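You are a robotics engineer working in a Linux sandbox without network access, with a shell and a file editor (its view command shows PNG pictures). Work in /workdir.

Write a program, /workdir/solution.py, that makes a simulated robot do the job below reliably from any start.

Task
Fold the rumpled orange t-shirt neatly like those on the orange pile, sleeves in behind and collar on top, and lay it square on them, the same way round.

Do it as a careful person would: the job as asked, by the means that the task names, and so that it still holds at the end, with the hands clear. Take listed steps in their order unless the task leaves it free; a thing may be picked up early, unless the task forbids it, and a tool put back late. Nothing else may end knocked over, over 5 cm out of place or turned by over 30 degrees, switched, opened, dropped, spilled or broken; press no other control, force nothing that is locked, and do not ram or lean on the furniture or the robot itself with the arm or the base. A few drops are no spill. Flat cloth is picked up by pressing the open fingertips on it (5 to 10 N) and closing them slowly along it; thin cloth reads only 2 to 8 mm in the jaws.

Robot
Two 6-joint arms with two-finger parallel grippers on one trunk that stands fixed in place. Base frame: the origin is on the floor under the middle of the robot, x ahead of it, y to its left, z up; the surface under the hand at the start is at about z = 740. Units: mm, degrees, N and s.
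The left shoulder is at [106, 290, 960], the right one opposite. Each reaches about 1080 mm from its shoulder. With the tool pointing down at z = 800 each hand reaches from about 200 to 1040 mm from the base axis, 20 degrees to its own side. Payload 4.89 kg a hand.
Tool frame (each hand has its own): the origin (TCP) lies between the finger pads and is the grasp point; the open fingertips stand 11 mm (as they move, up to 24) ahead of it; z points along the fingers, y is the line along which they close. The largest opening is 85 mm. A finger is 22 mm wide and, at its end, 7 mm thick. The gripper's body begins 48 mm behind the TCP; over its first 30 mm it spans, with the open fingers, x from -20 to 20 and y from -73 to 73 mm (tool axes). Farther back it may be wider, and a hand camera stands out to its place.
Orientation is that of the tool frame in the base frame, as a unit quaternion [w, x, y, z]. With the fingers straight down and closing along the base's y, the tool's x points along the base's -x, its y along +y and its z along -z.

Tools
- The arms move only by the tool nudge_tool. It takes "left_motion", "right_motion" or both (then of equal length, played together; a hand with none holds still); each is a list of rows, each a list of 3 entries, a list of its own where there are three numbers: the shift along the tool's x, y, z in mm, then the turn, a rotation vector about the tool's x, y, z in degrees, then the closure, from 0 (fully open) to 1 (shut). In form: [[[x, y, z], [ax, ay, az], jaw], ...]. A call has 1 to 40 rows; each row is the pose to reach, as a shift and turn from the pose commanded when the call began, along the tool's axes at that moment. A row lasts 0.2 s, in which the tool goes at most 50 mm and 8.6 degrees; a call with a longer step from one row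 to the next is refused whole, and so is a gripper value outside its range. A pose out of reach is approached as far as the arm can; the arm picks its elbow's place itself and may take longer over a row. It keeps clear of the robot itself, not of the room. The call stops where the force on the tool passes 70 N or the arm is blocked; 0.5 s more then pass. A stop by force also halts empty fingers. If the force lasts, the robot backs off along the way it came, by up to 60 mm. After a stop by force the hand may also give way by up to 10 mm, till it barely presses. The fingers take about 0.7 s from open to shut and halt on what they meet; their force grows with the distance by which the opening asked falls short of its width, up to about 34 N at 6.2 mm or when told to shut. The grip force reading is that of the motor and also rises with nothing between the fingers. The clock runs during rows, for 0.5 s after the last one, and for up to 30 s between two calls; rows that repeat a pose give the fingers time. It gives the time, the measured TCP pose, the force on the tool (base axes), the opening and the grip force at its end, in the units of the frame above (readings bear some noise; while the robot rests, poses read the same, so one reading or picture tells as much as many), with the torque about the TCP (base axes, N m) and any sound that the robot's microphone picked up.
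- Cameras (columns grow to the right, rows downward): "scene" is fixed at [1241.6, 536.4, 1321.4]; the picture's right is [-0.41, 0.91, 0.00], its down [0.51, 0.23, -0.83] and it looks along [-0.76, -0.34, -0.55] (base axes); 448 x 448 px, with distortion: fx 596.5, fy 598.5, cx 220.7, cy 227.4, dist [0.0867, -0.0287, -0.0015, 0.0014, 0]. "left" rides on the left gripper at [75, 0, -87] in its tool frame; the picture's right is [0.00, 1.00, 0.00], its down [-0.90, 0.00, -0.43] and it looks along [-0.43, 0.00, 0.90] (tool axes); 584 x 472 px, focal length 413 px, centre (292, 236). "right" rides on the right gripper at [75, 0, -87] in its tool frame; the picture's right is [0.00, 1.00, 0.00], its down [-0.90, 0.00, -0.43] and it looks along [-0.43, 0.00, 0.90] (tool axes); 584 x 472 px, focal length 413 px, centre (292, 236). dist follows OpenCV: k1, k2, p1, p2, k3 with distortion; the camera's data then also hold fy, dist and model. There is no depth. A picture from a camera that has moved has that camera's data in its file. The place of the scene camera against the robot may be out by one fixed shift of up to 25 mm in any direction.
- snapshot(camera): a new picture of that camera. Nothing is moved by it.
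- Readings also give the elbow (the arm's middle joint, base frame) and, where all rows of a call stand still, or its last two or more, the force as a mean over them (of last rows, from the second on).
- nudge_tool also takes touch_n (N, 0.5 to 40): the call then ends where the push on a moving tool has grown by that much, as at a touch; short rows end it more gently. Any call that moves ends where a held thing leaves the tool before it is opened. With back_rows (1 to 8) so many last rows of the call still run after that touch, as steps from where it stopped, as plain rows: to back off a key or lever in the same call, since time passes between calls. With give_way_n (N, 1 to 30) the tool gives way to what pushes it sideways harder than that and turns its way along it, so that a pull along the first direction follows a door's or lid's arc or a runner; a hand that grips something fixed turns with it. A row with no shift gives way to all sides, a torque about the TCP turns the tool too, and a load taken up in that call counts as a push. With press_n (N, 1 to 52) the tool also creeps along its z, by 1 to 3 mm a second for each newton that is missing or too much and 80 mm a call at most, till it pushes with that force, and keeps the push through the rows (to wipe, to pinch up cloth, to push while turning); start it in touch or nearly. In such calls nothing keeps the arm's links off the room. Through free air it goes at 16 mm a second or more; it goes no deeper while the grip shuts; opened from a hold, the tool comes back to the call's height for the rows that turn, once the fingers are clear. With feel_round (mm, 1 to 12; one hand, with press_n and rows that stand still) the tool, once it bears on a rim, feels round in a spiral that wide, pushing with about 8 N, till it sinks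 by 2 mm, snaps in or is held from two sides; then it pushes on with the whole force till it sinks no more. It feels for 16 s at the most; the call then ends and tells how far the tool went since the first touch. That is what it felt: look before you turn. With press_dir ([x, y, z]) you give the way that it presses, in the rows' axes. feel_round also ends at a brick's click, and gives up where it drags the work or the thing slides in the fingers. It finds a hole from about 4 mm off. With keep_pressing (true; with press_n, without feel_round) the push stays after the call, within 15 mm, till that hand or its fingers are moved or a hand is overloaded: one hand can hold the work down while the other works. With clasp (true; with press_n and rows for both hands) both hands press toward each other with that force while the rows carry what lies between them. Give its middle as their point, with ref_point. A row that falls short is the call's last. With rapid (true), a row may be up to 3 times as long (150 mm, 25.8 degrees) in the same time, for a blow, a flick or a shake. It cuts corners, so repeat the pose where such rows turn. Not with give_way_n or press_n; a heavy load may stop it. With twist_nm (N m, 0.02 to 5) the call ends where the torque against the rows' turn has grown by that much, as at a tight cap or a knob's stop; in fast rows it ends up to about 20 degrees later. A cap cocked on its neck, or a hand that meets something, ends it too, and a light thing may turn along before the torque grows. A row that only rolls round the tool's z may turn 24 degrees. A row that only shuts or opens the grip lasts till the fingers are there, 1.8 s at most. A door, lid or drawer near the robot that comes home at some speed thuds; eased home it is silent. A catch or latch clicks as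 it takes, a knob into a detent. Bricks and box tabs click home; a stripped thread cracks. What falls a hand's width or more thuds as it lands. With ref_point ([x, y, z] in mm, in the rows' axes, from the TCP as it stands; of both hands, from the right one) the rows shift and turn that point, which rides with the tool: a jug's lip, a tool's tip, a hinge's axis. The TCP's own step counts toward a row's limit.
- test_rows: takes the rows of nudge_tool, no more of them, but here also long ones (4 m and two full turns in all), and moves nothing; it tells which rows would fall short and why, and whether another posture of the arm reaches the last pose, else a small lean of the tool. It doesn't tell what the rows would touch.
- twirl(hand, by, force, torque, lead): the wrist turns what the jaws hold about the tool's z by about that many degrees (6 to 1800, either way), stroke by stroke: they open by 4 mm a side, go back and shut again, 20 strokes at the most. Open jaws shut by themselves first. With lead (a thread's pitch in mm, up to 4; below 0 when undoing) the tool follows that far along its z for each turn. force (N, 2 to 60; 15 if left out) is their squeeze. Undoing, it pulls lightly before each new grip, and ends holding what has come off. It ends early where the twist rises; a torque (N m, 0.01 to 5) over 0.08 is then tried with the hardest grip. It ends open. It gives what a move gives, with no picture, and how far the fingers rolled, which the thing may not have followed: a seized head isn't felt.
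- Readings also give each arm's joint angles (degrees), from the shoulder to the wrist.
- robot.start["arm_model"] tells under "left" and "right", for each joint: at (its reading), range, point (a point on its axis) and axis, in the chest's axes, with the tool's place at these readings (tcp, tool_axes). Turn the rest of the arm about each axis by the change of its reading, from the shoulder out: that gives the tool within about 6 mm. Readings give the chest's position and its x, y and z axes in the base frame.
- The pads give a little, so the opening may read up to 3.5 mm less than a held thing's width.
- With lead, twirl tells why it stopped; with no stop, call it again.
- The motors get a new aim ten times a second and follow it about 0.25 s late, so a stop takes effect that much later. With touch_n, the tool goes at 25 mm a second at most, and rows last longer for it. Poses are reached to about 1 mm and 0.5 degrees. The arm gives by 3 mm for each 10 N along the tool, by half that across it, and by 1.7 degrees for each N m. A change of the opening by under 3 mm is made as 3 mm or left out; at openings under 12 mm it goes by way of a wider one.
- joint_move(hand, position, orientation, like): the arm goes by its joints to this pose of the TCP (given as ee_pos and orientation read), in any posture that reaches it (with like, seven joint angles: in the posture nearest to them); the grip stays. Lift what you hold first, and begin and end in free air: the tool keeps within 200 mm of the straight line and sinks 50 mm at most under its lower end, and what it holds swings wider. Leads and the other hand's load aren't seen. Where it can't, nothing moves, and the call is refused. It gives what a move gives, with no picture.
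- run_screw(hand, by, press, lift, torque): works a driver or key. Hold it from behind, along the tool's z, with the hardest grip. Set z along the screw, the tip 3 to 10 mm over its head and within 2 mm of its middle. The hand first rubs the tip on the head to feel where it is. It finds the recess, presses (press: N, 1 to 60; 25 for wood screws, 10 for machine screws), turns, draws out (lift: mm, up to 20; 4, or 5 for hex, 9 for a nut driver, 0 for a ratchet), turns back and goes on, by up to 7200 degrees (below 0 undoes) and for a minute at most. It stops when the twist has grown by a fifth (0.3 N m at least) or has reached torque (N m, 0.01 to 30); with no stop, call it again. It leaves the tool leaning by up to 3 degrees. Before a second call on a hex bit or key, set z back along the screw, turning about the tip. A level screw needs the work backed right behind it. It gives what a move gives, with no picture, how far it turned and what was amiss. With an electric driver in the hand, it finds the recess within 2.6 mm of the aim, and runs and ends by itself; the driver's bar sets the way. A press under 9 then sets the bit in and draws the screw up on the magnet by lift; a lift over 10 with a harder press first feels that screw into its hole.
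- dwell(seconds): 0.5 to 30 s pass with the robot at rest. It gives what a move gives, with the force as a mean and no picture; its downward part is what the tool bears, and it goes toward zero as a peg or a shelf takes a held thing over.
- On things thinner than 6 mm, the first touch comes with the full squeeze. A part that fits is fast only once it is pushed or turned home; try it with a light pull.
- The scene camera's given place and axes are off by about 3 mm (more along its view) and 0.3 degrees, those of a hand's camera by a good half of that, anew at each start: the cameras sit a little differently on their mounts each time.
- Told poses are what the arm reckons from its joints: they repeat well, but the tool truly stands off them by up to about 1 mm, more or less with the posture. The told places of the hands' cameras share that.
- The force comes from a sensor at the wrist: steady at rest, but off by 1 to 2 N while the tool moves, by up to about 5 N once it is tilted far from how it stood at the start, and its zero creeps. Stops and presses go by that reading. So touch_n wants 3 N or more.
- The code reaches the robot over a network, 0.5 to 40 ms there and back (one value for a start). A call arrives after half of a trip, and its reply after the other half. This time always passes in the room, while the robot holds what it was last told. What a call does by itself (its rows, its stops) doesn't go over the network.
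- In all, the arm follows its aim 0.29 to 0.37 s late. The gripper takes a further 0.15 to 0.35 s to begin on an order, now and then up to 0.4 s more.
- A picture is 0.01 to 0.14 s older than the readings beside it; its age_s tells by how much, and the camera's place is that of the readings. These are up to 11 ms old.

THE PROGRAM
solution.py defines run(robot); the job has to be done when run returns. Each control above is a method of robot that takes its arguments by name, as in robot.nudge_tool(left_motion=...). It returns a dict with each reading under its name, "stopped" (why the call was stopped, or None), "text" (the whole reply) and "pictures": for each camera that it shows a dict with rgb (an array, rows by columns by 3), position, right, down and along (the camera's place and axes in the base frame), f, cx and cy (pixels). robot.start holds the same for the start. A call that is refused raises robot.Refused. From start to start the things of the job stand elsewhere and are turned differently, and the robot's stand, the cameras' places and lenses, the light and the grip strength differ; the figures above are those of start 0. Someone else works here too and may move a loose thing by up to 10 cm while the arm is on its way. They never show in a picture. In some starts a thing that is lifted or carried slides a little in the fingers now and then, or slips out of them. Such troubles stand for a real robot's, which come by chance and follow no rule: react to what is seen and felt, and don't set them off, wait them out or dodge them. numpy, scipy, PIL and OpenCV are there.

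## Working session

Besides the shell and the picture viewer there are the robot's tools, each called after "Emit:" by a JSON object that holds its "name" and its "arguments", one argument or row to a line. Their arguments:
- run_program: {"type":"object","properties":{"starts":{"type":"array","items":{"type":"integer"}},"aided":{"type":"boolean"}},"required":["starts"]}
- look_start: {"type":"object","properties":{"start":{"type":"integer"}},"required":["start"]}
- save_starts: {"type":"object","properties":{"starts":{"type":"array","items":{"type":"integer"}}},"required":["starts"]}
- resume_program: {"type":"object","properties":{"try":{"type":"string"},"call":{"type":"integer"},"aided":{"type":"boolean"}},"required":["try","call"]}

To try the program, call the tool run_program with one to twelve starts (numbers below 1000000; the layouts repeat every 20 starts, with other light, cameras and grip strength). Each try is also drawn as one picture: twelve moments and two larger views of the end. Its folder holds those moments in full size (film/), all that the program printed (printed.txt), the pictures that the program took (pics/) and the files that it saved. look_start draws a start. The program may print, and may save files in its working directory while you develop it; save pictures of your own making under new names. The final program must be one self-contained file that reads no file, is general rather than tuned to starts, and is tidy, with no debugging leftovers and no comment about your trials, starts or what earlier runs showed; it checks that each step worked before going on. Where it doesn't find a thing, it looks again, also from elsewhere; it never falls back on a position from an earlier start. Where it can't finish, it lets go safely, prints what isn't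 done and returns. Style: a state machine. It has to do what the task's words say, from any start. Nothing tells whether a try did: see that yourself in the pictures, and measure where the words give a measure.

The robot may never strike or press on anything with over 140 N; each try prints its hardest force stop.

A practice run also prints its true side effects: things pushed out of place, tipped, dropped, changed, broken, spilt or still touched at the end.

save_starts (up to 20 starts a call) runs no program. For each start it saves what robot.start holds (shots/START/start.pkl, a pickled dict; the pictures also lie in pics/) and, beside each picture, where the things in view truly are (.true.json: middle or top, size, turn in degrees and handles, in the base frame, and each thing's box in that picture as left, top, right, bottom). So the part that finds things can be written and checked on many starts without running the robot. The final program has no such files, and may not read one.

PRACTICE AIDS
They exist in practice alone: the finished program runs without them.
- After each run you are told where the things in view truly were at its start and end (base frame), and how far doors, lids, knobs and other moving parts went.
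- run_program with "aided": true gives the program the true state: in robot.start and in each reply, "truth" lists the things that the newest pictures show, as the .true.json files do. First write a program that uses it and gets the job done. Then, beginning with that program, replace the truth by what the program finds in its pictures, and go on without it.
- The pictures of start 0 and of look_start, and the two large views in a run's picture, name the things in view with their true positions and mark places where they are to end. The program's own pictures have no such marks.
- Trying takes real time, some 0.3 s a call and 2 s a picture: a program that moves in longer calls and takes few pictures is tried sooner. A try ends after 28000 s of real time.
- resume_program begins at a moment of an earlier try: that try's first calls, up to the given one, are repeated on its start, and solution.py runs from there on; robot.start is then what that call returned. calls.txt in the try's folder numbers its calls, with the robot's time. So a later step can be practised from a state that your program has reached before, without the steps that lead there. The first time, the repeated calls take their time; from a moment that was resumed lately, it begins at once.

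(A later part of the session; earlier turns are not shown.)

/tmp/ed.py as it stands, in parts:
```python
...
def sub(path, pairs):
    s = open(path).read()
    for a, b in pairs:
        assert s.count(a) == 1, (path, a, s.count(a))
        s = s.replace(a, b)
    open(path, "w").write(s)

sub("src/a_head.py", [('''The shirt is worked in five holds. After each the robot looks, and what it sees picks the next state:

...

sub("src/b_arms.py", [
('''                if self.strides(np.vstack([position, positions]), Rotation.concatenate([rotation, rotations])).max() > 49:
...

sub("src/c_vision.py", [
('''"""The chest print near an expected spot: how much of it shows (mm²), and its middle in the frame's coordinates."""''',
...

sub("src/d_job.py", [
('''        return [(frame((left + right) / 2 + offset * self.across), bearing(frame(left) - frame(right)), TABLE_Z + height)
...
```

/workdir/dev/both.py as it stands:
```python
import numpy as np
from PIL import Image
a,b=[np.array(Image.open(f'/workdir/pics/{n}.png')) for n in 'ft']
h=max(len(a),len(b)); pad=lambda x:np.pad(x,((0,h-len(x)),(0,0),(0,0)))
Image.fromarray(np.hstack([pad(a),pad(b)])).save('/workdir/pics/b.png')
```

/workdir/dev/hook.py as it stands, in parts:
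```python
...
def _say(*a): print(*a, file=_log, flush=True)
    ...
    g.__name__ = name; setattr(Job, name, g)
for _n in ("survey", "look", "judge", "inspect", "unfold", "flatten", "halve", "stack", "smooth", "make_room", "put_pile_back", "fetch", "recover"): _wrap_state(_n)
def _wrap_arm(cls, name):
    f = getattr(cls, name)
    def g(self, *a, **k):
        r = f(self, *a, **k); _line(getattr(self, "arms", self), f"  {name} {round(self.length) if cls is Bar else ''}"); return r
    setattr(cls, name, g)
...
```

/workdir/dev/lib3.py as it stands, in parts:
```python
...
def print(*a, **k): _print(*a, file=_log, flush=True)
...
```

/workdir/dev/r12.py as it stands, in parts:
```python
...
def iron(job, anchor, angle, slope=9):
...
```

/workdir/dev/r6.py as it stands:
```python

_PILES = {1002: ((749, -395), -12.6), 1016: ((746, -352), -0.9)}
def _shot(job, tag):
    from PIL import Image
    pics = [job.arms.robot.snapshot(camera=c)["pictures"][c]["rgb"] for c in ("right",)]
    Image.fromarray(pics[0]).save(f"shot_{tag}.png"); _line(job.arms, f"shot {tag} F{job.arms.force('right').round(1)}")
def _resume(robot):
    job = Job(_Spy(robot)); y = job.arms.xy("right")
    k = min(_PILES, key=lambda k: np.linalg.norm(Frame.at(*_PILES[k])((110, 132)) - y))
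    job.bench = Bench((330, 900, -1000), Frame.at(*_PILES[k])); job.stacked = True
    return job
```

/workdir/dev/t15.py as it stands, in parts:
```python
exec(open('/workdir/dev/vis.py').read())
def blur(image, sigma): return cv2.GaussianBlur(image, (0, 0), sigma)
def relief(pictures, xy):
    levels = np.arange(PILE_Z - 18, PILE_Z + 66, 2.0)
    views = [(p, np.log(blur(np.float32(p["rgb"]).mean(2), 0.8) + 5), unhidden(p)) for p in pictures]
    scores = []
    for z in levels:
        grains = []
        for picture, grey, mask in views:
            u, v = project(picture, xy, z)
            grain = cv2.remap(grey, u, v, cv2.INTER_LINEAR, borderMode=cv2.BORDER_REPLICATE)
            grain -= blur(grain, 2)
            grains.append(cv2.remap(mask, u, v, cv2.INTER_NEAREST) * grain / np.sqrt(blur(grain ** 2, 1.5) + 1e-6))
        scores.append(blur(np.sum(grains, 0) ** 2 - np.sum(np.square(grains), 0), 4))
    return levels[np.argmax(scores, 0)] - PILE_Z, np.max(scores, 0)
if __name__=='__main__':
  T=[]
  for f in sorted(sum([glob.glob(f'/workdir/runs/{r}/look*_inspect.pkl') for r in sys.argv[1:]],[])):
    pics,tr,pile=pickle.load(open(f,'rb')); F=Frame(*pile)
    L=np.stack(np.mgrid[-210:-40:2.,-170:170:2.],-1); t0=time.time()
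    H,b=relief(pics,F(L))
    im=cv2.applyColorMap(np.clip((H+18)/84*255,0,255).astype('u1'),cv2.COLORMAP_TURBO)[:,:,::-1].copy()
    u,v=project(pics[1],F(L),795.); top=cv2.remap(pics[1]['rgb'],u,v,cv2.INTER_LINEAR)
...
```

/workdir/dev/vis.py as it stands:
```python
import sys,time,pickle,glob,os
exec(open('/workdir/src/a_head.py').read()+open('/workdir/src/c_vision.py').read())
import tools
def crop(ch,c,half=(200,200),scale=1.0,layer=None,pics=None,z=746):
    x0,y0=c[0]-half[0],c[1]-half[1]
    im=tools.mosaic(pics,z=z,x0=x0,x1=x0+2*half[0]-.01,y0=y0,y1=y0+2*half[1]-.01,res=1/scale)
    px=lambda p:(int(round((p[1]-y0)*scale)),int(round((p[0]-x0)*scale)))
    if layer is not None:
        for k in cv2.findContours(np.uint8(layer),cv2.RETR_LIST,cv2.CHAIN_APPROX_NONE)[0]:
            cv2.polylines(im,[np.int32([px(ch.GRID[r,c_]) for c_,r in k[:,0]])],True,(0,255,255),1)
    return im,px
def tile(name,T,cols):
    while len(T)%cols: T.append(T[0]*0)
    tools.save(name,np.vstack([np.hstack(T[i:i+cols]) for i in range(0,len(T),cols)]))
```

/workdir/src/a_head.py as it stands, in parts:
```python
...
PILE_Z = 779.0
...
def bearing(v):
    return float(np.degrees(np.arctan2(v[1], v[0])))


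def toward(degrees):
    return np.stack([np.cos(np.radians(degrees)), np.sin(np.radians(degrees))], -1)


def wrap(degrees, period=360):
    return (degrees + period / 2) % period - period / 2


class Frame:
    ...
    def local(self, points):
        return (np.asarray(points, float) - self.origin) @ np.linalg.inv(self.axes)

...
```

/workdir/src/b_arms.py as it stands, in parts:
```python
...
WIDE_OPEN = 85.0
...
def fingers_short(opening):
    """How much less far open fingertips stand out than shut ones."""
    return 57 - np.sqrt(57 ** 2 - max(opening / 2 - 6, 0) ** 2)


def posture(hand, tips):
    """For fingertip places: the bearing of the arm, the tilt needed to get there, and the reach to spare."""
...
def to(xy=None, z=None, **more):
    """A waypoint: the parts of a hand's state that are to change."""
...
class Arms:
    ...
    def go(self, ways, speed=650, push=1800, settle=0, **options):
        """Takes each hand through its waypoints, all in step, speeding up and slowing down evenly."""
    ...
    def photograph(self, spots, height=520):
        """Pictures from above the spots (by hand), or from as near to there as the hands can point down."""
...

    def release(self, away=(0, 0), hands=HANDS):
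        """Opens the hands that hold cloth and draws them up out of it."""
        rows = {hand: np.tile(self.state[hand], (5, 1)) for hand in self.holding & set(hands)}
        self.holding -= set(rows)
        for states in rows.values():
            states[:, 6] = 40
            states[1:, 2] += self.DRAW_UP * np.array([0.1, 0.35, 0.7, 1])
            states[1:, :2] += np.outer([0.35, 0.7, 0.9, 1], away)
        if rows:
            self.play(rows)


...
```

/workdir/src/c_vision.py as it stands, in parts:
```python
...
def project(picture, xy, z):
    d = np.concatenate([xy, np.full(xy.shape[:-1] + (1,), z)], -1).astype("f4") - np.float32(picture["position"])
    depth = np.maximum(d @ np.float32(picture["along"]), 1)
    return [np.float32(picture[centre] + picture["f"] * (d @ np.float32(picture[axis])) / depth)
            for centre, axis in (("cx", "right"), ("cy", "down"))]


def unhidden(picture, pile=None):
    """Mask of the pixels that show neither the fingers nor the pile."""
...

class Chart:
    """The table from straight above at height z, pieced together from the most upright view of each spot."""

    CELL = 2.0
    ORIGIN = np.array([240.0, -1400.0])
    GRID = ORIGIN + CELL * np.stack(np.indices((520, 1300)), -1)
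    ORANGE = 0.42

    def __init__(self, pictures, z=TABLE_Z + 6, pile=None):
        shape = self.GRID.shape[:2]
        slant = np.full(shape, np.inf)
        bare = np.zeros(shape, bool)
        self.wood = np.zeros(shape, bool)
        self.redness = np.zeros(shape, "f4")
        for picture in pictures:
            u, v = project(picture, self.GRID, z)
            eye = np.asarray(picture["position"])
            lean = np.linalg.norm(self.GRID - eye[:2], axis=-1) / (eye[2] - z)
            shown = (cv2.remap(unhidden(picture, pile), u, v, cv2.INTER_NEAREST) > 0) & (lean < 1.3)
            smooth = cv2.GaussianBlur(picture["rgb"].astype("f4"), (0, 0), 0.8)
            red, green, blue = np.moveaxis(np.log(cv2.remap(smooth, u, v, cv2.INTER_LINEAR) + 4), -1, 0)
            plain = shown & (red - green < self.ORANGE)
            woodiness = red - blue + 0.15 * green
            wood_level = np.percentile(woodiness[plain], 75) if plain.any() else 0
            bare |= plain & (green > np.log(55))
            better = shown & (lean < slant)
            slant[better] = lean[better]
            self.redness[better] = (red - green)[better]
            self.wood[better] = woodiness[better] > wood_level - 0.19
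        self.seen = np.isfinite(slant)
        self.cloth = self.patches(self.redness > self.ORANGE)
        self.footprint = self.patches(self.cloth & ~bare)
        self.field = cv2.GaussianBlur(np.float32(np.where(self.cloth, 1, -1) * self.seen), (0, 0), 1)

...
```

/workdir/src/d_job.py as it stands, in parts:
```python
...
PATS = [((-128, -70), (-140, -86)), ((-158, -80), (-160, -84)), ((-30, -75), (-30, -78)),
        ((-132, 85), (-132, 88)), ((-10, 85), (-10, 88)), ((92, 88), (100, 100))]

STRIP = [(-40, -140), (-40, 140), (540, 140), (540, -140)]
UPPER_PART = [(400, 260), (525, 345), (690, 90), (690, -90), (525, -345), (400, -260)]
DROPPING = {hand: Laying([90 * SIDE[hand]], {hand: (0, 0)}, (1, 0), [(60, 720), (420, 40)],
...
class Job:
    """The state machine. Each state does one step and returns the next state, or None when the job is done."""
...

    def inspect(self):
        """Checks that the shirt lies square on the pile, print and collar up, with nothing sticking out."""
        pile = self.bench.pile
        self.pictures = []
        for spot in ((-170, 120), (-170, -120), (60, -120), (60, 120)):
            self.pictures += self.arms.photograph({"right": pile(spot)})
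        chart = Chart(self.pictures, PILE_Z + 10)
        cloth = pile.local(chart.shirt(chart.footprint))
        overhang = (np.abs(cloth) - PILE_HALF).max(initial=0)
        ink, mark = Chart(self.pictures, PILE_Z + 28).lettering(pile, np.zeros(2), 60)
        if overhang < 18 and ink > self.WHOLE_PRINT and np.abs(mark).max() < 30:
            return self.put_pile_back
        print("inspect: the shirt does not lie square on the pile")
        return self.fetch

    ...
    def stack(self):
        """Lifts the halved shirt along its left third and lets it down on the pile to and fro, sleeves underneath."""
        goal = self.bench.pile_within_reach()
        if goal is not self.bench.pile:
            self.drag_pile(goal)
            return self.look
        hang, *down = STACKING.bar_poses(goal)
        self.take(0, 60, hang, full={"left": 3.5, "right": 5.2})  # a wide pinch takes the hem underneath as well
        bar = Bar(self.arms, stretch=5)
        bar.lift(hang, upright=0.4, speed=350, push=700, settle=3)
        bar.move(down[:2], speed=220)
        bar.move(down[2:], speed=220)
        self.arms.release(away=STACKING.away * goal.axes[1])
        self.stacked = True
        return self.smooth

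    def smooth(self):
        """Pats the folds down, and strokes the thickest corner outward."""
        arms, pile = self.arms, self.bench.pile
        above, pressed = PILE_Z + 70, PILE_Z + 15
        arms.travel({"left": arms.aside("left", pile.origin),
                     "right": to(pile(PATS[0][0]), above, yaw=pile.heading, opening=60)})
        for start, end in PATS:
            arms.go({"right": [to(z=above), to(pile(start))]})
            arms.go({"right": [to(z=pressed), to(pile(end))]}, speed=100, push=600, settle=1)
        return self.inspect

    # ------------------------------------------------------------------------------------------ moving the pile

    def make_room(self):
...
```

Emit:
{"name": "resume_program", "arguments": {
  "try": "035_start1016",
  "call": 97,
  "aided": true
}}

```text
start 1016: the program ran to its end; ended at 211 s after 38 calls; force stops 0; side effects: crew pile was pushed out of place; picture: runs/047_start1016/film.png
truly, at the start (base frame, mm): orange t-shirt middle [751.0, 0.0, 781.0], its own corners (two of the hem, then the upper outer ends) [[610.0, 17.0, 742.0], [748.0, 18.0, 741.0], [682.0, -92.0, 743.0], [668.0, 64.0, 741.0]], the middle of its top edge [891.0, 18.0, 749.0], 13% lying open; folded orange t-shirt middle [794.0, -483.0, 769.0], turned -91.0 degrees; folded orange t-shirt middle [812.0, -492.0, 749.0], turned -93.0 degrees
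truly, at the end (base frame, mm): orange t-shirt middle [720.0, -356.0, 791.0], its own corners (two of the hem, then the upper outer ends) [[879.0, -312.0, 781.0], [853.0, -411.0, 781.0], [764.0, -320.0, 780.0], [776.0, -389.0, 790.0]], the middle of its top edge [896.0, -373.0, 781.0], 28% lying open; folded orange t-shirt middle [746.0, -349.0, 769.0], turned -91.0 degrees; folded orange t-shirt middle [763.0, -359.0, 749.0], turned -94.0 degrees
```

```bash
cd /workdir/dev; grep -hE "print|truth|down|ironed" ../runs/04[67]*/log.txt | cut -c1-200; python3 fin2.py 046_start1002 047_start1016; python3 t16.py '04[67]*'; python3 both.py
```

```text
#8 [193s 74r] down [0.3 0.  8.7] l:[420, 450, 1100, 0, 0, 0] w83.3 r:[651, -465, 790, 77, -9, -1] w16.1
#9 [196s 125r] ironed [ 2.8 -1.1  4.8] l:[420, 450, 1100, 0, 0, 0] w83.3 r:[618, -458, 784, 77, -9, -1] w86.5
#18 [206s 173r] down [-0.2 -0.4  7.3] l:[420, 450, 1100, 0, 0, 0] w83.3 r:[631, -484, 790, 82, -9, -2] w16.3
#19 [210s 220r] ironed [ 1.9 -0.5  5.4] l:[420, 450, 1100, 0, 0, 0] w83.3 r:[596, -479, 781, 83, -9, -2] w85.6
     print 1936.0 [ 4. -6.]
   truth [-15, 7] [[129, 35], [133, -57], [17, 59], [54, -16]] [165, 0] [[-169, 132], [-145, -140], [128, -141], [141, 135]] 0.28 823.0
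#12 [181s 198r] down [-0.8 -0.4  2. ] l:[420, 450, 1100, 0, 0, 0] w83.2 r:[665, -441, 790, 89, -9, -2] w16.0
#13 [184s 247r] ironed [2.7 0.1 4.9] l:[420, 450, 1100, 0, 0, 0] w83.2 r:[632, -441, 778, 89, -9, -2] w83.5
#22 [195s 284r] down [-1.9 -0.4  2.9] l:[420, 450, 1100, 0, 0, 0] w83.2 r:[648, -463, 790, -86, -8, -3] w16.0
#23 [198s 328r] ironed [ 1.1 -1.   4.8] l:[420, 450, 1100, 0, 0, 0] w83.2 r:[613, -465, 779, -86, -8, -3] w86.0
     print 1592.0 [-25.  -7.]
   truth [-26, -4] [[132, 42], [108, -57], [17, 32], [31, -37]] [150, -19] [[-168, 127], [-204, -102], [108, -160], [149, 111]] 0.28 817.0
```

View /workdir/pics/b.png

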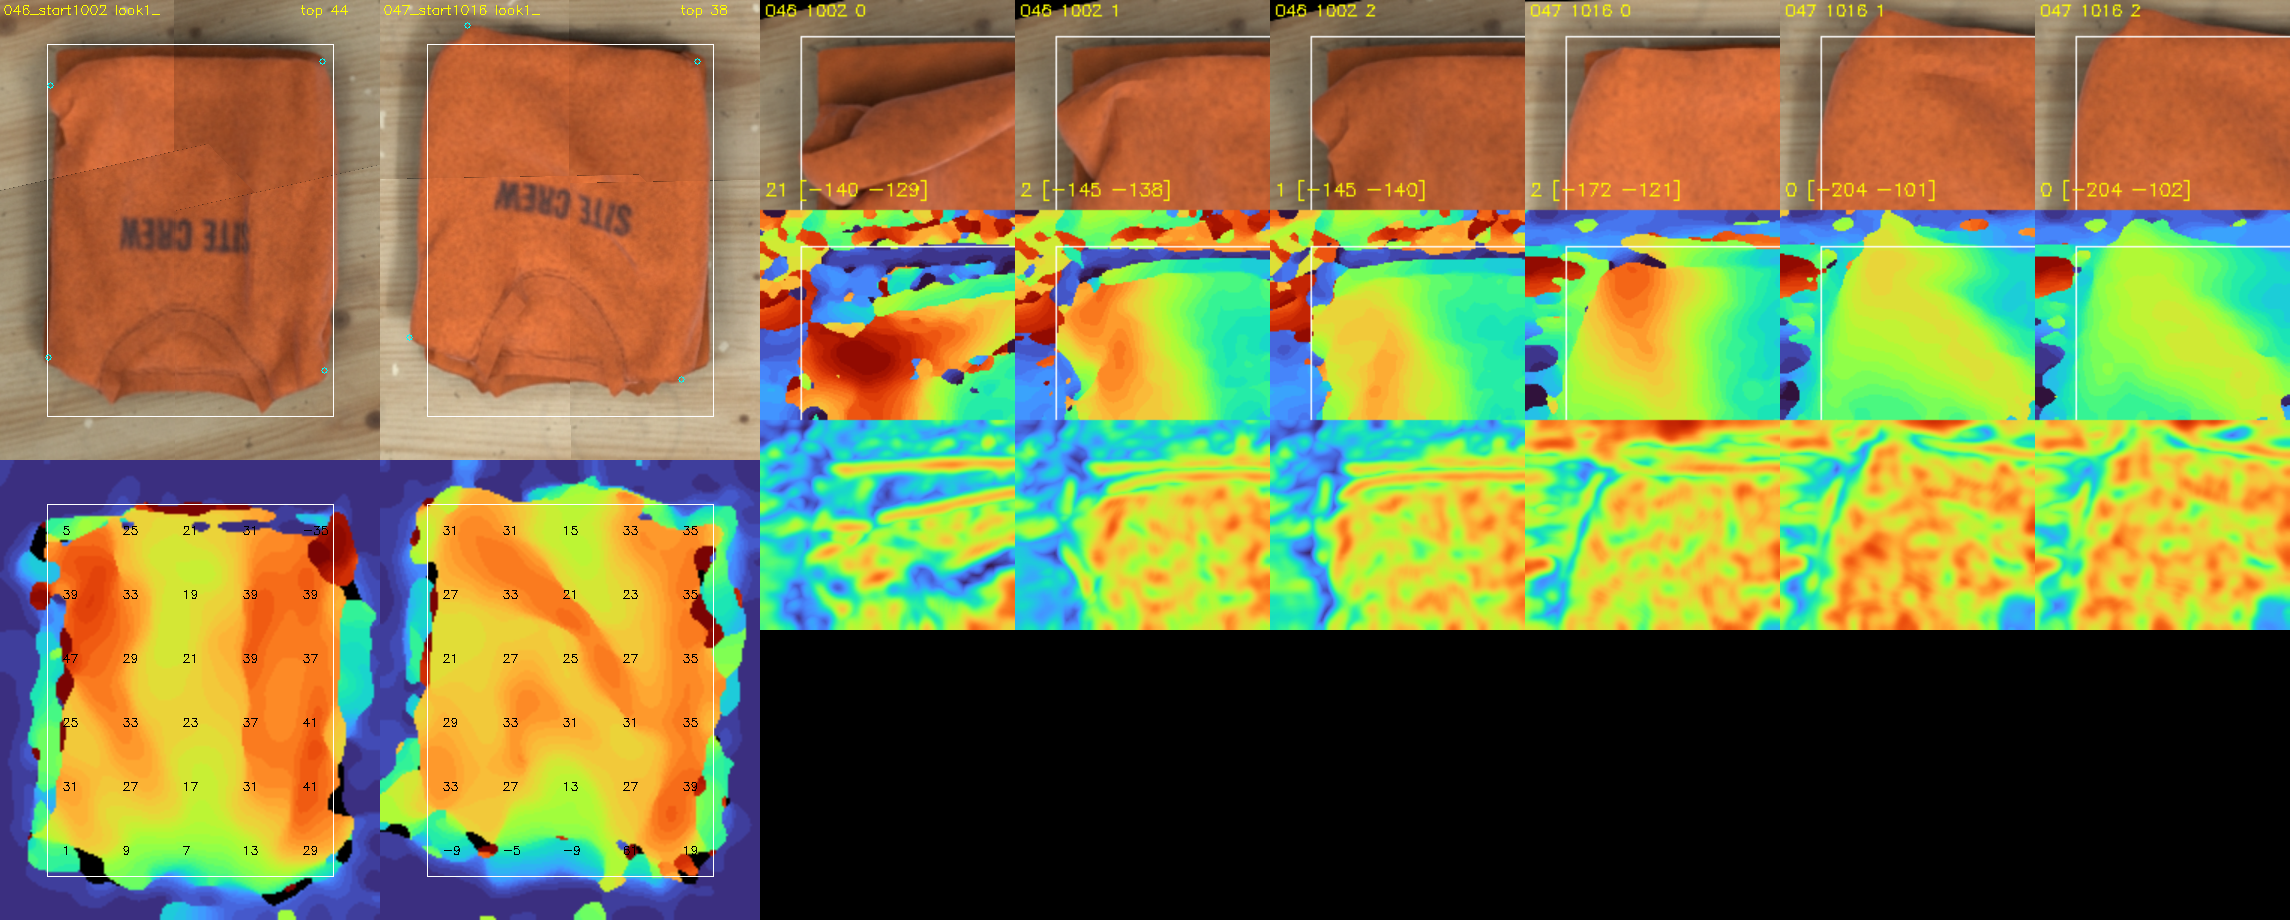

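```bash
cd /workdir; cat > /tmp/ed2.py <<'EOF'
exec(open('/tmp/ed.py').read().split('sub("src/a_head.py"')[0])
sub("src/c_vision.py", [('''class Chart:
''', '''def blur(image, sigma):
    return cv2.GaussianBlur(np.float32(image), (0, 0), sigma)


def relief(pictures, xy, levels):
    """The height of the cloth at a grid of spots: the level at which its grain looks the same in all the pictures."""
    views = [(picture, np.log(blur(picture["rgb"].mean(2), 0.8) + 5), unhidden(picture)) for picture in pictures]
    likeness = []
    for z in levels:
        grains = []
        for picture, grey, shown in views:
            u, v = project(picture, xy, z)
            grain = cv2.remap(grey, u, v, cv2.INTER_LINEAR, borderMode=cv2.BORDER_REPLICATE)
            grain -= blur(grain, 2)
            grains.append(cv2.remap(shown, u, v, cv2.INTER_NEAREST) * grain / np.sqrt(blur(grain ** 2, 1.5) + 1e-6))
        likeness.append(blur(np.sum(grains, 0) ** 2 - np.square(grains).sum(0), 4))
    return levels[np.argmax(likeness, 0)]


class Chart:
'''),
('''            smooth = cv2.GaussianBlur(picture["rgb"].astype("f4"), (0, 0), 0.8)
            red, green, blue = np.moveaxis(np.log(cv2.remap(smooth, u, v, cv2.INTER_LINEAR) + 4), -1, 0)
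''', '''            colours = cv2.remap(blur(picture["rgb"], 0.8), u, v, cv2.INTER_LINEAR)
            red, green, blue = np.moveaxis(np.log(colours + 4), -1, 0)
'''),
('''cv2.GaussianBlur(np.float32(np.where(self.cloth, 1, -1) * self.seen), (0, 0), 1)''', '''blur(np.where(self.cloth, 1, -1) * self.seen, 1)''')])
sub("src/d_job.py", [
('''    def inspect(self):
''', '''    def corner_tucked_in(self):
        """Tells whether the pile shows bare at its near right corner, where the shirt's two thickest folds meet."""
        pile = self.bench.pile
        views = ((-185, -130), (-185, -50), (-115, -90))
        pictures = [self.arms.photograph({"right": pile(view)}, height=240)[0] for view in views]
        spots = np.stack(np.mgrid[-200:-80:1.5, -140:-50:1.5], -1)
        heights = relief(pictures, pile(spots), PILE_Z + np.arange(-18, 66, 2))
        corner = (np.abs(spots - (-138, -95)) < (38, 25)).all(-1)
        return np.mean(heights[corner] < PILE_Z + 7) > 0.11

    def inspect(self):
'''),
('''        self.stacked = True
        return self.smooth

    def smooth(self):
''', '''        self.stacked = True
        return self.square_up

    def square_up(self):
        """Irons the thickest corner outward if it has rolled in."""
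        if self.corner_tucked_in():
            pile = self.bench.pile
            for anchor in IRONING:
                self.arms.iron(pile(anchor), -pile.axes[0], PILE_Z + 10)
            if self.corner_tucked_in():
                print("square_up: a corner of the shirt stays tucked in")
                return self.fetch
        return self.smooth

    def smooth(self):
'''),
('''        ((-132, 85), (-132, 88)), ((-10, 85), (-10, 88)), ((92, 88), (100, 100))]
''', '''        ((-132, 85), (-132, 88)), ((-10, 85), (-10, 88)), ((92, 88), (100, 100))]
# Where one finger holds it while the other irons its corner outward.
IRONING = [(-72, -90), (-90, -112)]
''')])
sub("src/b_arms.py", [('''    def release(self, away''', '''    def iron(self, anchor, way, z):
        """Opens the right hand on the cloth, sloping so that one finger pins it while the other glides along `way`."""
        slope = 9
        off = bearing(way) - posture("right", [*anchor, z])[0]
        tilt, lean = slope * toward(off)
        stroke = [to(anchor + gap / 2 * way, z + gap / 2 * np.sin(np.radians(slope)) - fingers_short(gap), opening=gap)
                  for gap in (16, 34, 52, 70, WIDE_OPEN)]
        above = to(z=z + 70, yaw=wrap(bearing(way) + 90, 180), tilt=tilt, lean=lean)
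        self.go({"right": [{**stroke[0], **above}]})
        self.go({"right": stroke[:1]}, speed=100, push=600)
        self.go({"right": stroke[:1]}, settle=5, press_n=9)
        self.go({"right": stroke}, speed=16, push=200, settle=2, press_n=9)
        self.go({"right": [to(z=z + 50), to(z=z + 70, tilt=0, lean=0)]})

    def release(self, away''')])
EOF
python3 /tmp/ed2.py; cd dev; sed -i 's/"stack", "smooth"/"stack", "square_up", "smooth"/' hook.py; cat >> hook.py <<'EOF'
_relief = relief
def relief(pictures, xy, levels):
    h = _relief(pictures, xy, levels); _count["close"] = _count.get("close", 0) + 1
    pile = _count["job"].bench.pile; spots = pile.local(xy); corner = (np.abs(spots - (-138, -95)) < (38, 25)).all(-1)
    _say("     tuck", round(np.mean(h[corner] < PILE_Z + 7), 2))
    _pickle.dump((pictures, _count["job"].arms.robot.last.get("truth", []), (pile.origin, pile.axes)), open(f"close_{_count['close']}.pkl", "wb"))
    return h
_init = Job.__init__
def _init_(self, robot): _count["job"] = self; _init(self, robot)
Job.__init__ = _init_
_wrap_arm(Arms, "iron")
EOF
cat > r13.py <<'EOF'
def run(robot):
    job = _resume(robot); state = job.square_up
    while state.__name__ not in ("fetch", "put_pile_back"): state = state()
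EOF
bash build.sh hook.py r6.py r13.py; awk 'length>120' ../src/*.py
```

```text
(no output)
```

Emit:
{"name": "resume_program", "arguments": {
  "try": "035_start1002",
  "call": 101,
  "aided": true
}}

```text
start 1002: the program ran to its end; ended at 243 s after 43 calls; force stops 0; side effects: crew pile was pushed out of place; picture: runs/048_start1002/film.png
truly, at the start (base frame, mm): orange t-shirt middle [692.0, -400.0, 781.0], its own corners (two of the hem, then the upper outer ends) [[550.0, -415.0, 742.0], [685.0, -383.0, 741.0], [645.0, -505.0, 743.0], [597.0, -355.0, 741.0]], the middle of its top edge [824.0, -351.0, 749.0], 13% lying open
truly, at the end (base frame, mm): orange t-shirt middle [736.0, -385.0, 791.0], its own corners (two of the hem, then the upper outer ends) [[884.0, -389.0, 781.0], [867.0, -480.0, 781.0], [778.0, -341.0, 780.0], [797.0, -422.0, 785.0]], the middle of its top edge [910.0, -431.0, 781.0], 29% lying open; folded orange t-shirt middle [748.0, -392.0, 769.0], turned -103.0 degrees; folded orange t-shirt middle [761.0, -399.0, 749.0], turned -105.0 degrees
```

Emit:
{"name": "resume_program", "arguments": {
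  "try": "035_start1016",
  "call": 101,
  "aided": true
}}

```text
start 1016: the program ran to its end; ended at 229 s after 43 calls; force stops 0; side effects: crew pile was pushed out of place; picture: runs/049_start1016/film.png
truly, at the start (base frame, mm): orange t-shirt middle [751.0, 0.0, 781.0], its own corners (two of the hem, then the upper outer ends) [[610.0, 17.0, 742.0], [748.0, 18.0, 741.0], [682.0, -92.0, 743.0], [668.0, 64.0, 741.0]], the middle of its top edge [891.0, 18.0, 749.0], 13% lying open; folded orange t-shirt middle [794.0, -483.0, 769.0], turned -91.0 degrees; folded orange t-shirt middle [812.0, -492.0, 749.0], turned -93.0 degrees
truly, at the end (base frame, mm): orange t-shirt middle [726.0, -355.0, 791.0], its own corners (two of the hem, then the upper outer ends) [[882.0, -315.0, 781.0], [856.0, -413.0, 781.0], [760.0, -323.0, 780.0], [785.0, -391.0, 786.0]], the middle of its top edge [904.0, -368.0, 781.0], 28% lying open; folded orange t-shirt middle [746.0, -349.0, 769.0], turned -91.0 degrees
```

```bash
cd /workdir/dev; grep -hE "print|truth|tuck|iron" ../runs/04[89]*/log.txt | cut -c1-200; python3 fin2.py 048_start1002 049_start1016; python3 t16.py '04[89]*'; python3 both.py
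```

```text
     tuck 0.37
#11 [199s 164r]   iron  l:[420, 450, 1100, 0, 0, 0] w83.3 r:[618, -457, 859, 77, 0, 0] w85.1
#16 [210s 275r]   iron  l:[420, 450, 1100, 0, 0, 0] w83.3 r:[596, -476, 859, 77, 0, 0] w85.1
     tuck 0.03
     print 2108.0 [ 5. -4.]
   truth [-15, 7] [[130, 35], [134, -57], [17, 59], [53, -16]] [165, 0] [[-168, 135], [-150, -146], [129, -141], [142, 143]] 0.29 821.0
     tuck 0.14
#11 [188s 282r]   iron  l:[420, 450, 1100, 0, 0, 0] w83.5 r:[631, -441, 859, 89, 0, 0] w85.2
#16 [198s 366r]   iron  l:[420, 450, 1100, 0, 0, 0] w83.5 r:[611, -462, 859, 89, 0, 0] w85.2
     tuck 0.01
     print 1668.0 [-11.   0.]
   truth [-20, -3] [[135, 39], [111, -59], [14, 29], [40, -38]] [158, -14] [[-163, 136], [-175, -137], [116, -151], [149, 131]] 0.28 817.0
```

View /workdir/pics/b.png

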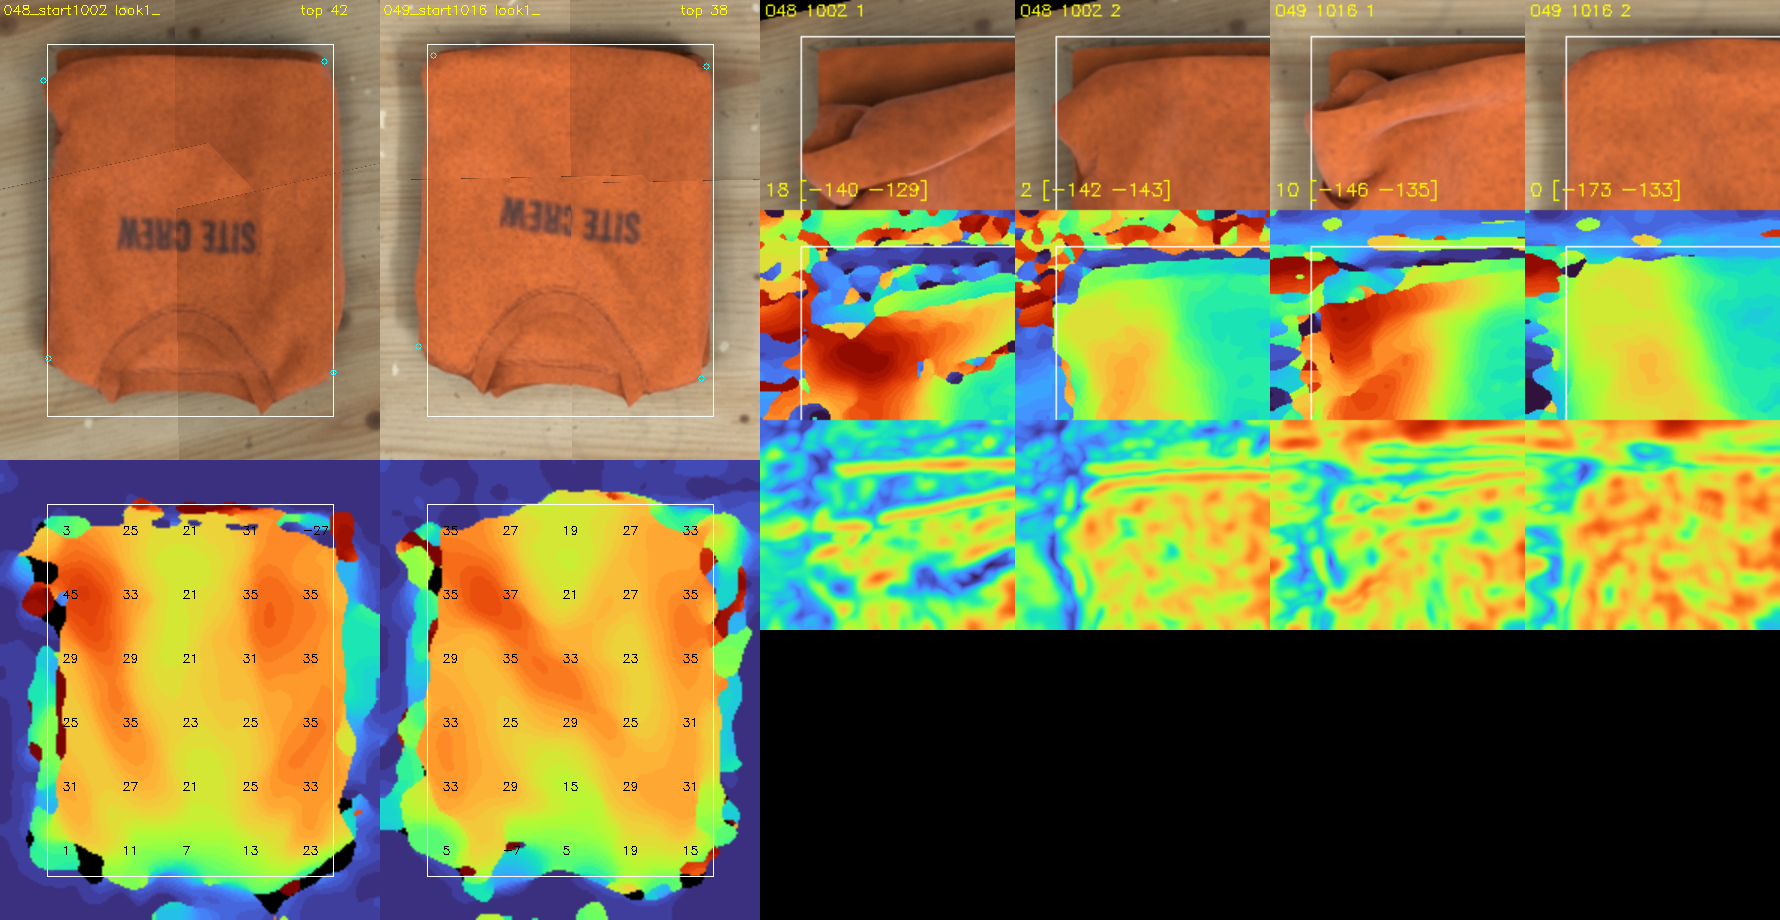

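```bash
cd /workdir/dev; sed -i 's/PILE_Z + 7) > 0.11/PILE_Z + 7) > 0.09/' ../src/d_job.py; grep -nE "fit|print|judge|frame" ../runs/035_start1000/log.txt | cut -c1-110 | sed -n 8,40p; cat looks.py; python3 looks.py 035_start1000
```

```text
12:#29 [32s 64r] survey -> judge l:[400, 766, 1260, 0, 0, 0] w85.1 r:[400, -394, 1260, 0, 0, 0] w85.1
13:     fit halved 0.26
14:     fit flat 0.18
15:     fit spread 0.31
16:#29 [32s 66r] judge -> make_room l:[400, 766, 1260, 0, 0, 0] w85.1 r:[400, -394, 1260, 0, 0, 0] w85.1
26:#54 [80s 656r] look -> judge l:[420, 450, 1100, 0, 0, 0] w85.1 r:[535, -289, 1260, 0, 0, 0] w84.8
27:     fit halved 0.52
28:     fit flat 0.5
29:     fit spread 0.94
30:     print 2368.0 [502.  -7.]
31:#54 [80s 658r] judge -> flatten l:[420, 450, 1100, 0, 0, 0] w85.1 r:[535, -289, 1260, 0, 0, 0] w84.8
33:   frame [328. 587.] -57 [1.01 1.01] 1
39:#68 [108s 873r] look -> judge l:[420, 450, 1100, 0, 0, 0] w84.8 r:[535, -294, 1260, 0, 0, 0] w85.1
40:     fit halved 0.5
41:     fit flat 0.96
42:     print 2404.0 [499.   0.]
43:#68 [108s 874r] judge -> halve l:[420, 450, 1100, 0, 0, 0] w84.8 r:[535, -294, 1260, 0, 0, 0] w85.1
45:   frame [673. 578.] -93 [0.98 1.  ] 1
51:#82 [134s 1097r] look -> judge l:[420, 450, 1100, 0, 0, 0] w85.1 r:[534, -294, 1260, 0, 0, 0] w85.1
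52:     fit halved 0.9
53:     print 664.0 [495.  -5.]
54:#82 [134s 1098r] judge -> make_room l:[420, 450, 1100, 0, 0, 0] w85.1 r:[534, -294, 1260, 0, 0, 0] w85.1
64:#105 [178s 1612r] look -> judge l:[420, 450, 1100, 0, 0, 0] w84.8 r:[535, -294, 1260, 0, 0, 0] w85.1
65:     fit halved 0.63
66:     fit flat 0.41
67:     fit spread 0.78
68:     print 0 [505   0]
69:#105 [178s 1614r] judge -> make_room l:[420, 450, 1100, 0, 0, 0] w84.8 r:[535, -294, 1260, 0, 0, 0] w85.1
79:#128 [225s 1882r] look -> judge l:[420, 450, 1100, 0, 0, 0] w85.1 r:[535, -294, 1260, 0, 0, 0] w83.5
80:     fit halved 0.65
81:     fit flat 0.4
82:     fit spread 0.8
83:     print 1716.0 [515. -11.]
exec(open('/workdir/dev/vis.py').read())
def looks(name,runs,pick=None,cols=4,scale=.42,half=(400,450)):
    T=[]
    for r in runs:
        fs=sorted(glob.glob(f'/workdir/runs/{r}/look*_*.pkl'),key=lambda f:int(f.split('look')[-1].split('_')[0]))
        for f in (pick(fs) if pick else fs):
            pics,tr,pile=pickle.load(open(f,'rb')); sh=[t for t in tr if 'neck' in t]
            c=np.array(sh[0]['centre'][:2]) if sh else pile[0]
            ins='inspect' in f
            im,px=crop(None,pile[0] if ins else c,(half[0]*.7,half[1]*.7) if ins else half,scale/.7 if ins else scale,None,pics,z=795 if ins else 746)
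            if ins: cv2.polylines(im,[np.int32([px(p) for p in Frame(*pile)(CORNERS*PILE_HALF)])],True,(255,255,255),1)
            for t in sh:
                for i,q in enumerate(t['own_corners']+[t['neck']]): cv2.putText(im,str(i),tuple(np.add(px(q),(-4,4)).tolist()),0,.45,(0,255,255),1)
            cv2.putText(im,r[4:]+' '+os.path.basename(f)[:-4],(3,14),0,.45,(255,255,0)); T.append(cv2.resize(im,(int(2*half[1]*scale),int(2*half[0]*scale))))
    tile(name,T,cols)
if __name__=='__main__': looks(sys.argv[1],sys.argv[2:],lambda fs:fs[1:])Traceback (most recent call last):
  File "/workdir/dev/looks.py", line 16, in <module>
    if __name__=='__main__': looks(sys.argv[1],sys.argv[2:],lambda fs:fs[1:])
                             ~~~~~^^^^^^^^^^^^^^^^^^^^^^^^^^^^^^^^^^^^^^^^^^^
  File "/workdir/dev/looks.py", line 15, in looks
    tile(name,T,cols)
    ~~~~^^^^^^^^^^^^^
  File "<string>", line 14, in tile
    return _nx.concatenate(arrs, 0, dtype=dtype, casting=casting)
           ~~~~~~~~~~~~~~~^^^^^^^^^^^^^^^^^^^^^^^^^^^^^^^^^^^^^^^
ValueError: need at least one array to concatenate
```

View /workdir/pics/l.png

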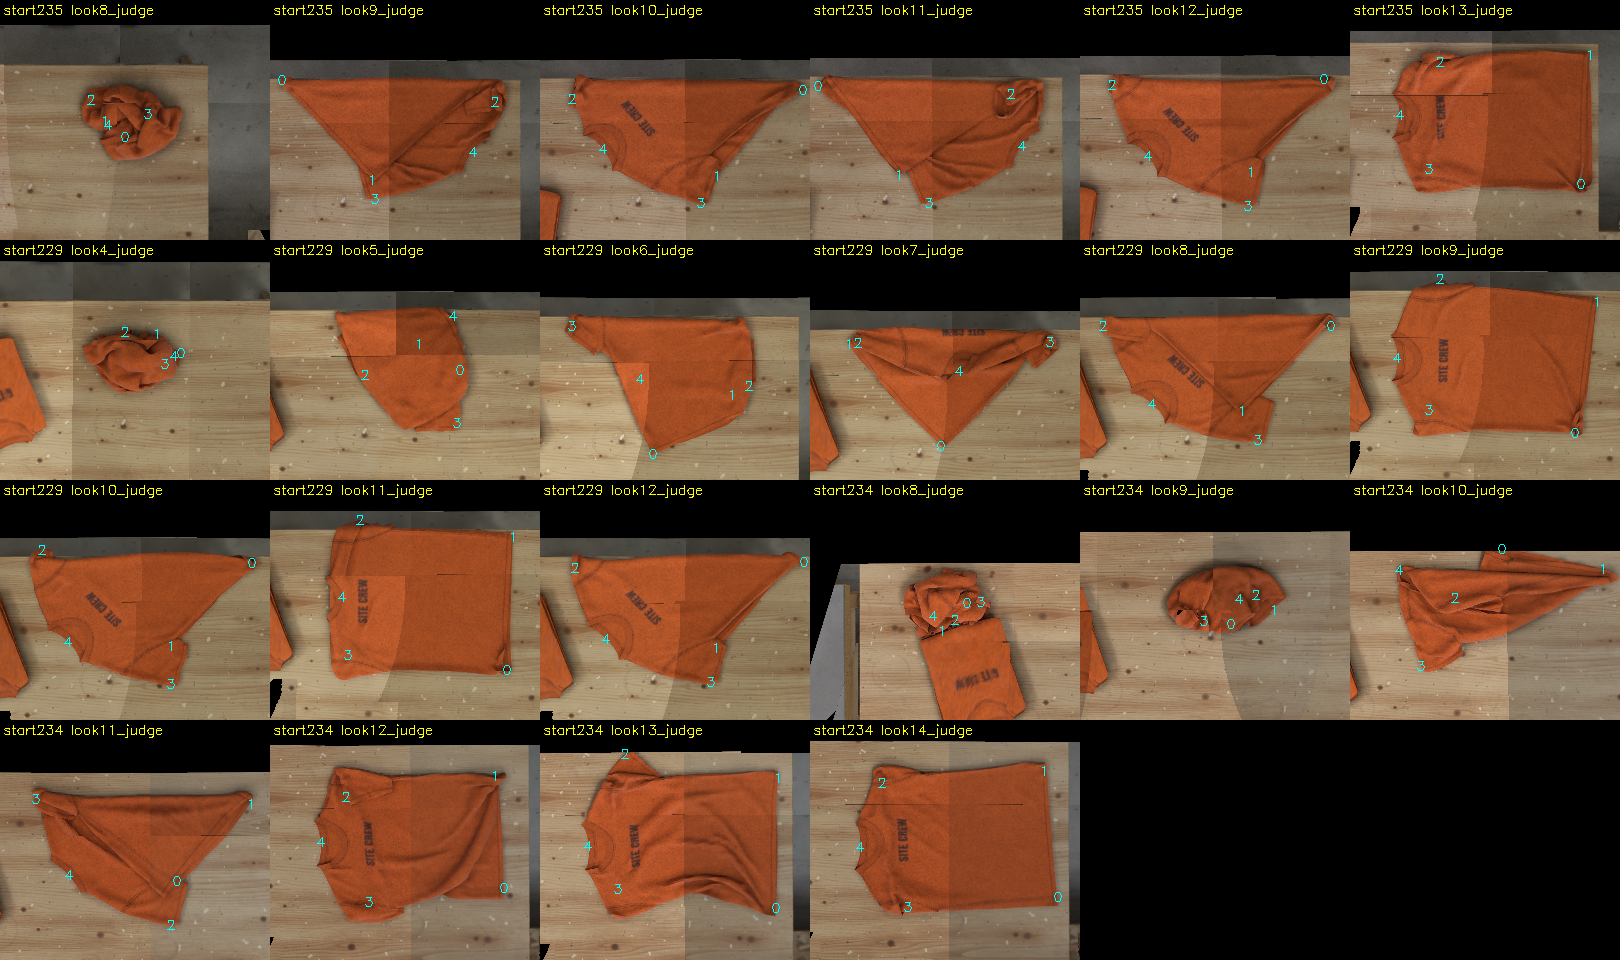

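```bash
cd /workdir/dev; python3 looks.py l 035_start1000; wc -l /workdir/src/*; cat /workdir/src/a_head.py
```

```text
   93 /workdir/src/a_head.py
  379 /workdir/src/b_arms.py
  272 /workdir/src/c_vision.py
  515 /workdir/src/d_job.py
 1259 total
"""Folds a rumpled t-shirt like those on the pile and lays it square on them.

The job is a state machine (class Job). After every hold the robot looks, and how the shirt lies picks the next state:

  in a heap  unfold   one hand lifts a corner, the other takes the tail, and they spread it along that diagonal
  spread     flatten  it is lifted by one side seam and laid out flat, face up
  flat       halve    it is lifted across its middle and laid down with the hem behind the shoulders
  halved     stack    it is lifted along one side and let down on the pile so that both sleeves go in behind
  stacked    smooth   the folds are patted down; then the result is inspected, and done again if it isn't square

A pile that is in the way or out of reach is slid aside for the work and pushed back at the end. When a step goes
wrong, the robot sets down what it still holds and surveys the table afresh.

Units are mm, degrees, N and s, in the robot's base frame.
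"""
import cv2
import numpy as np
from scipy import ndimage
from scipy.spatial.transform import Rotation

HANDS = ("left", "right")
SIDE = {"left": 1.0, "right": -1.0}
UP = np.array([0.0, 0.0, 1.0])
TABLE_Z = 740.0
PILE_Z = 779.0


class Trouble(Exception):
    """A step did not work; the hands are cleared and the robot looks again."""


class Parted(Trouble):
    """A move was stopped because something left the fingers."""


class Impossible(Exception):
    """The job cannot be finished."""


# ---------------------------------------------------------------------------------------------- geometry

def unit(v):
    v = np.asarray(v, float)
    return v / np.linalg.norm(v, axis=-1, keepdims=True)


def dot(a, b):
    return (a * b).sum(-1)


def bearing(v):
    return float(np.degrees(np.arctan2(v[1], v[0])))


def toward(degrees):
    return np.stack([np.cos(np.radians(degrees)), np.sin(np.radians(degrees))], -1)


def wrap(degrees, period=360):
    return (degrees + period / 2) % period - period / 2


class Frame:
    """A place and a pair of axes on the table. Calling it turns its own coordinates into the base frame's."""

    def __init__(self, origin, axes):
        self.origin = np.asarray(origin, float)
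        self.axes = np.asarray(axes, float)

    @classmethod
    def at(cls, origin, heading, mirror=1):
        return cls(origin, [toward(heading), mirror * toward(heading + 90)])

    def __call__(self, points):
        return np.asarray(points, float) @ self.axes + self.origin

    def local(self, points):
        return (np.asarray(points, float) - self.origin) @ np.linalg.inv(self.axes)

    def shifted(self, by):
        return Frame(self.origin + by, self.axes)

    def mirrored(self):
        return Frame(self.origin, self.axes * [[1], [-1]])

    @property
    def heading(self):
        return bearing(self.axes[0])

    @property
    def mirror(self):
        return np.sign(np.linalg.det(self.axes))
```

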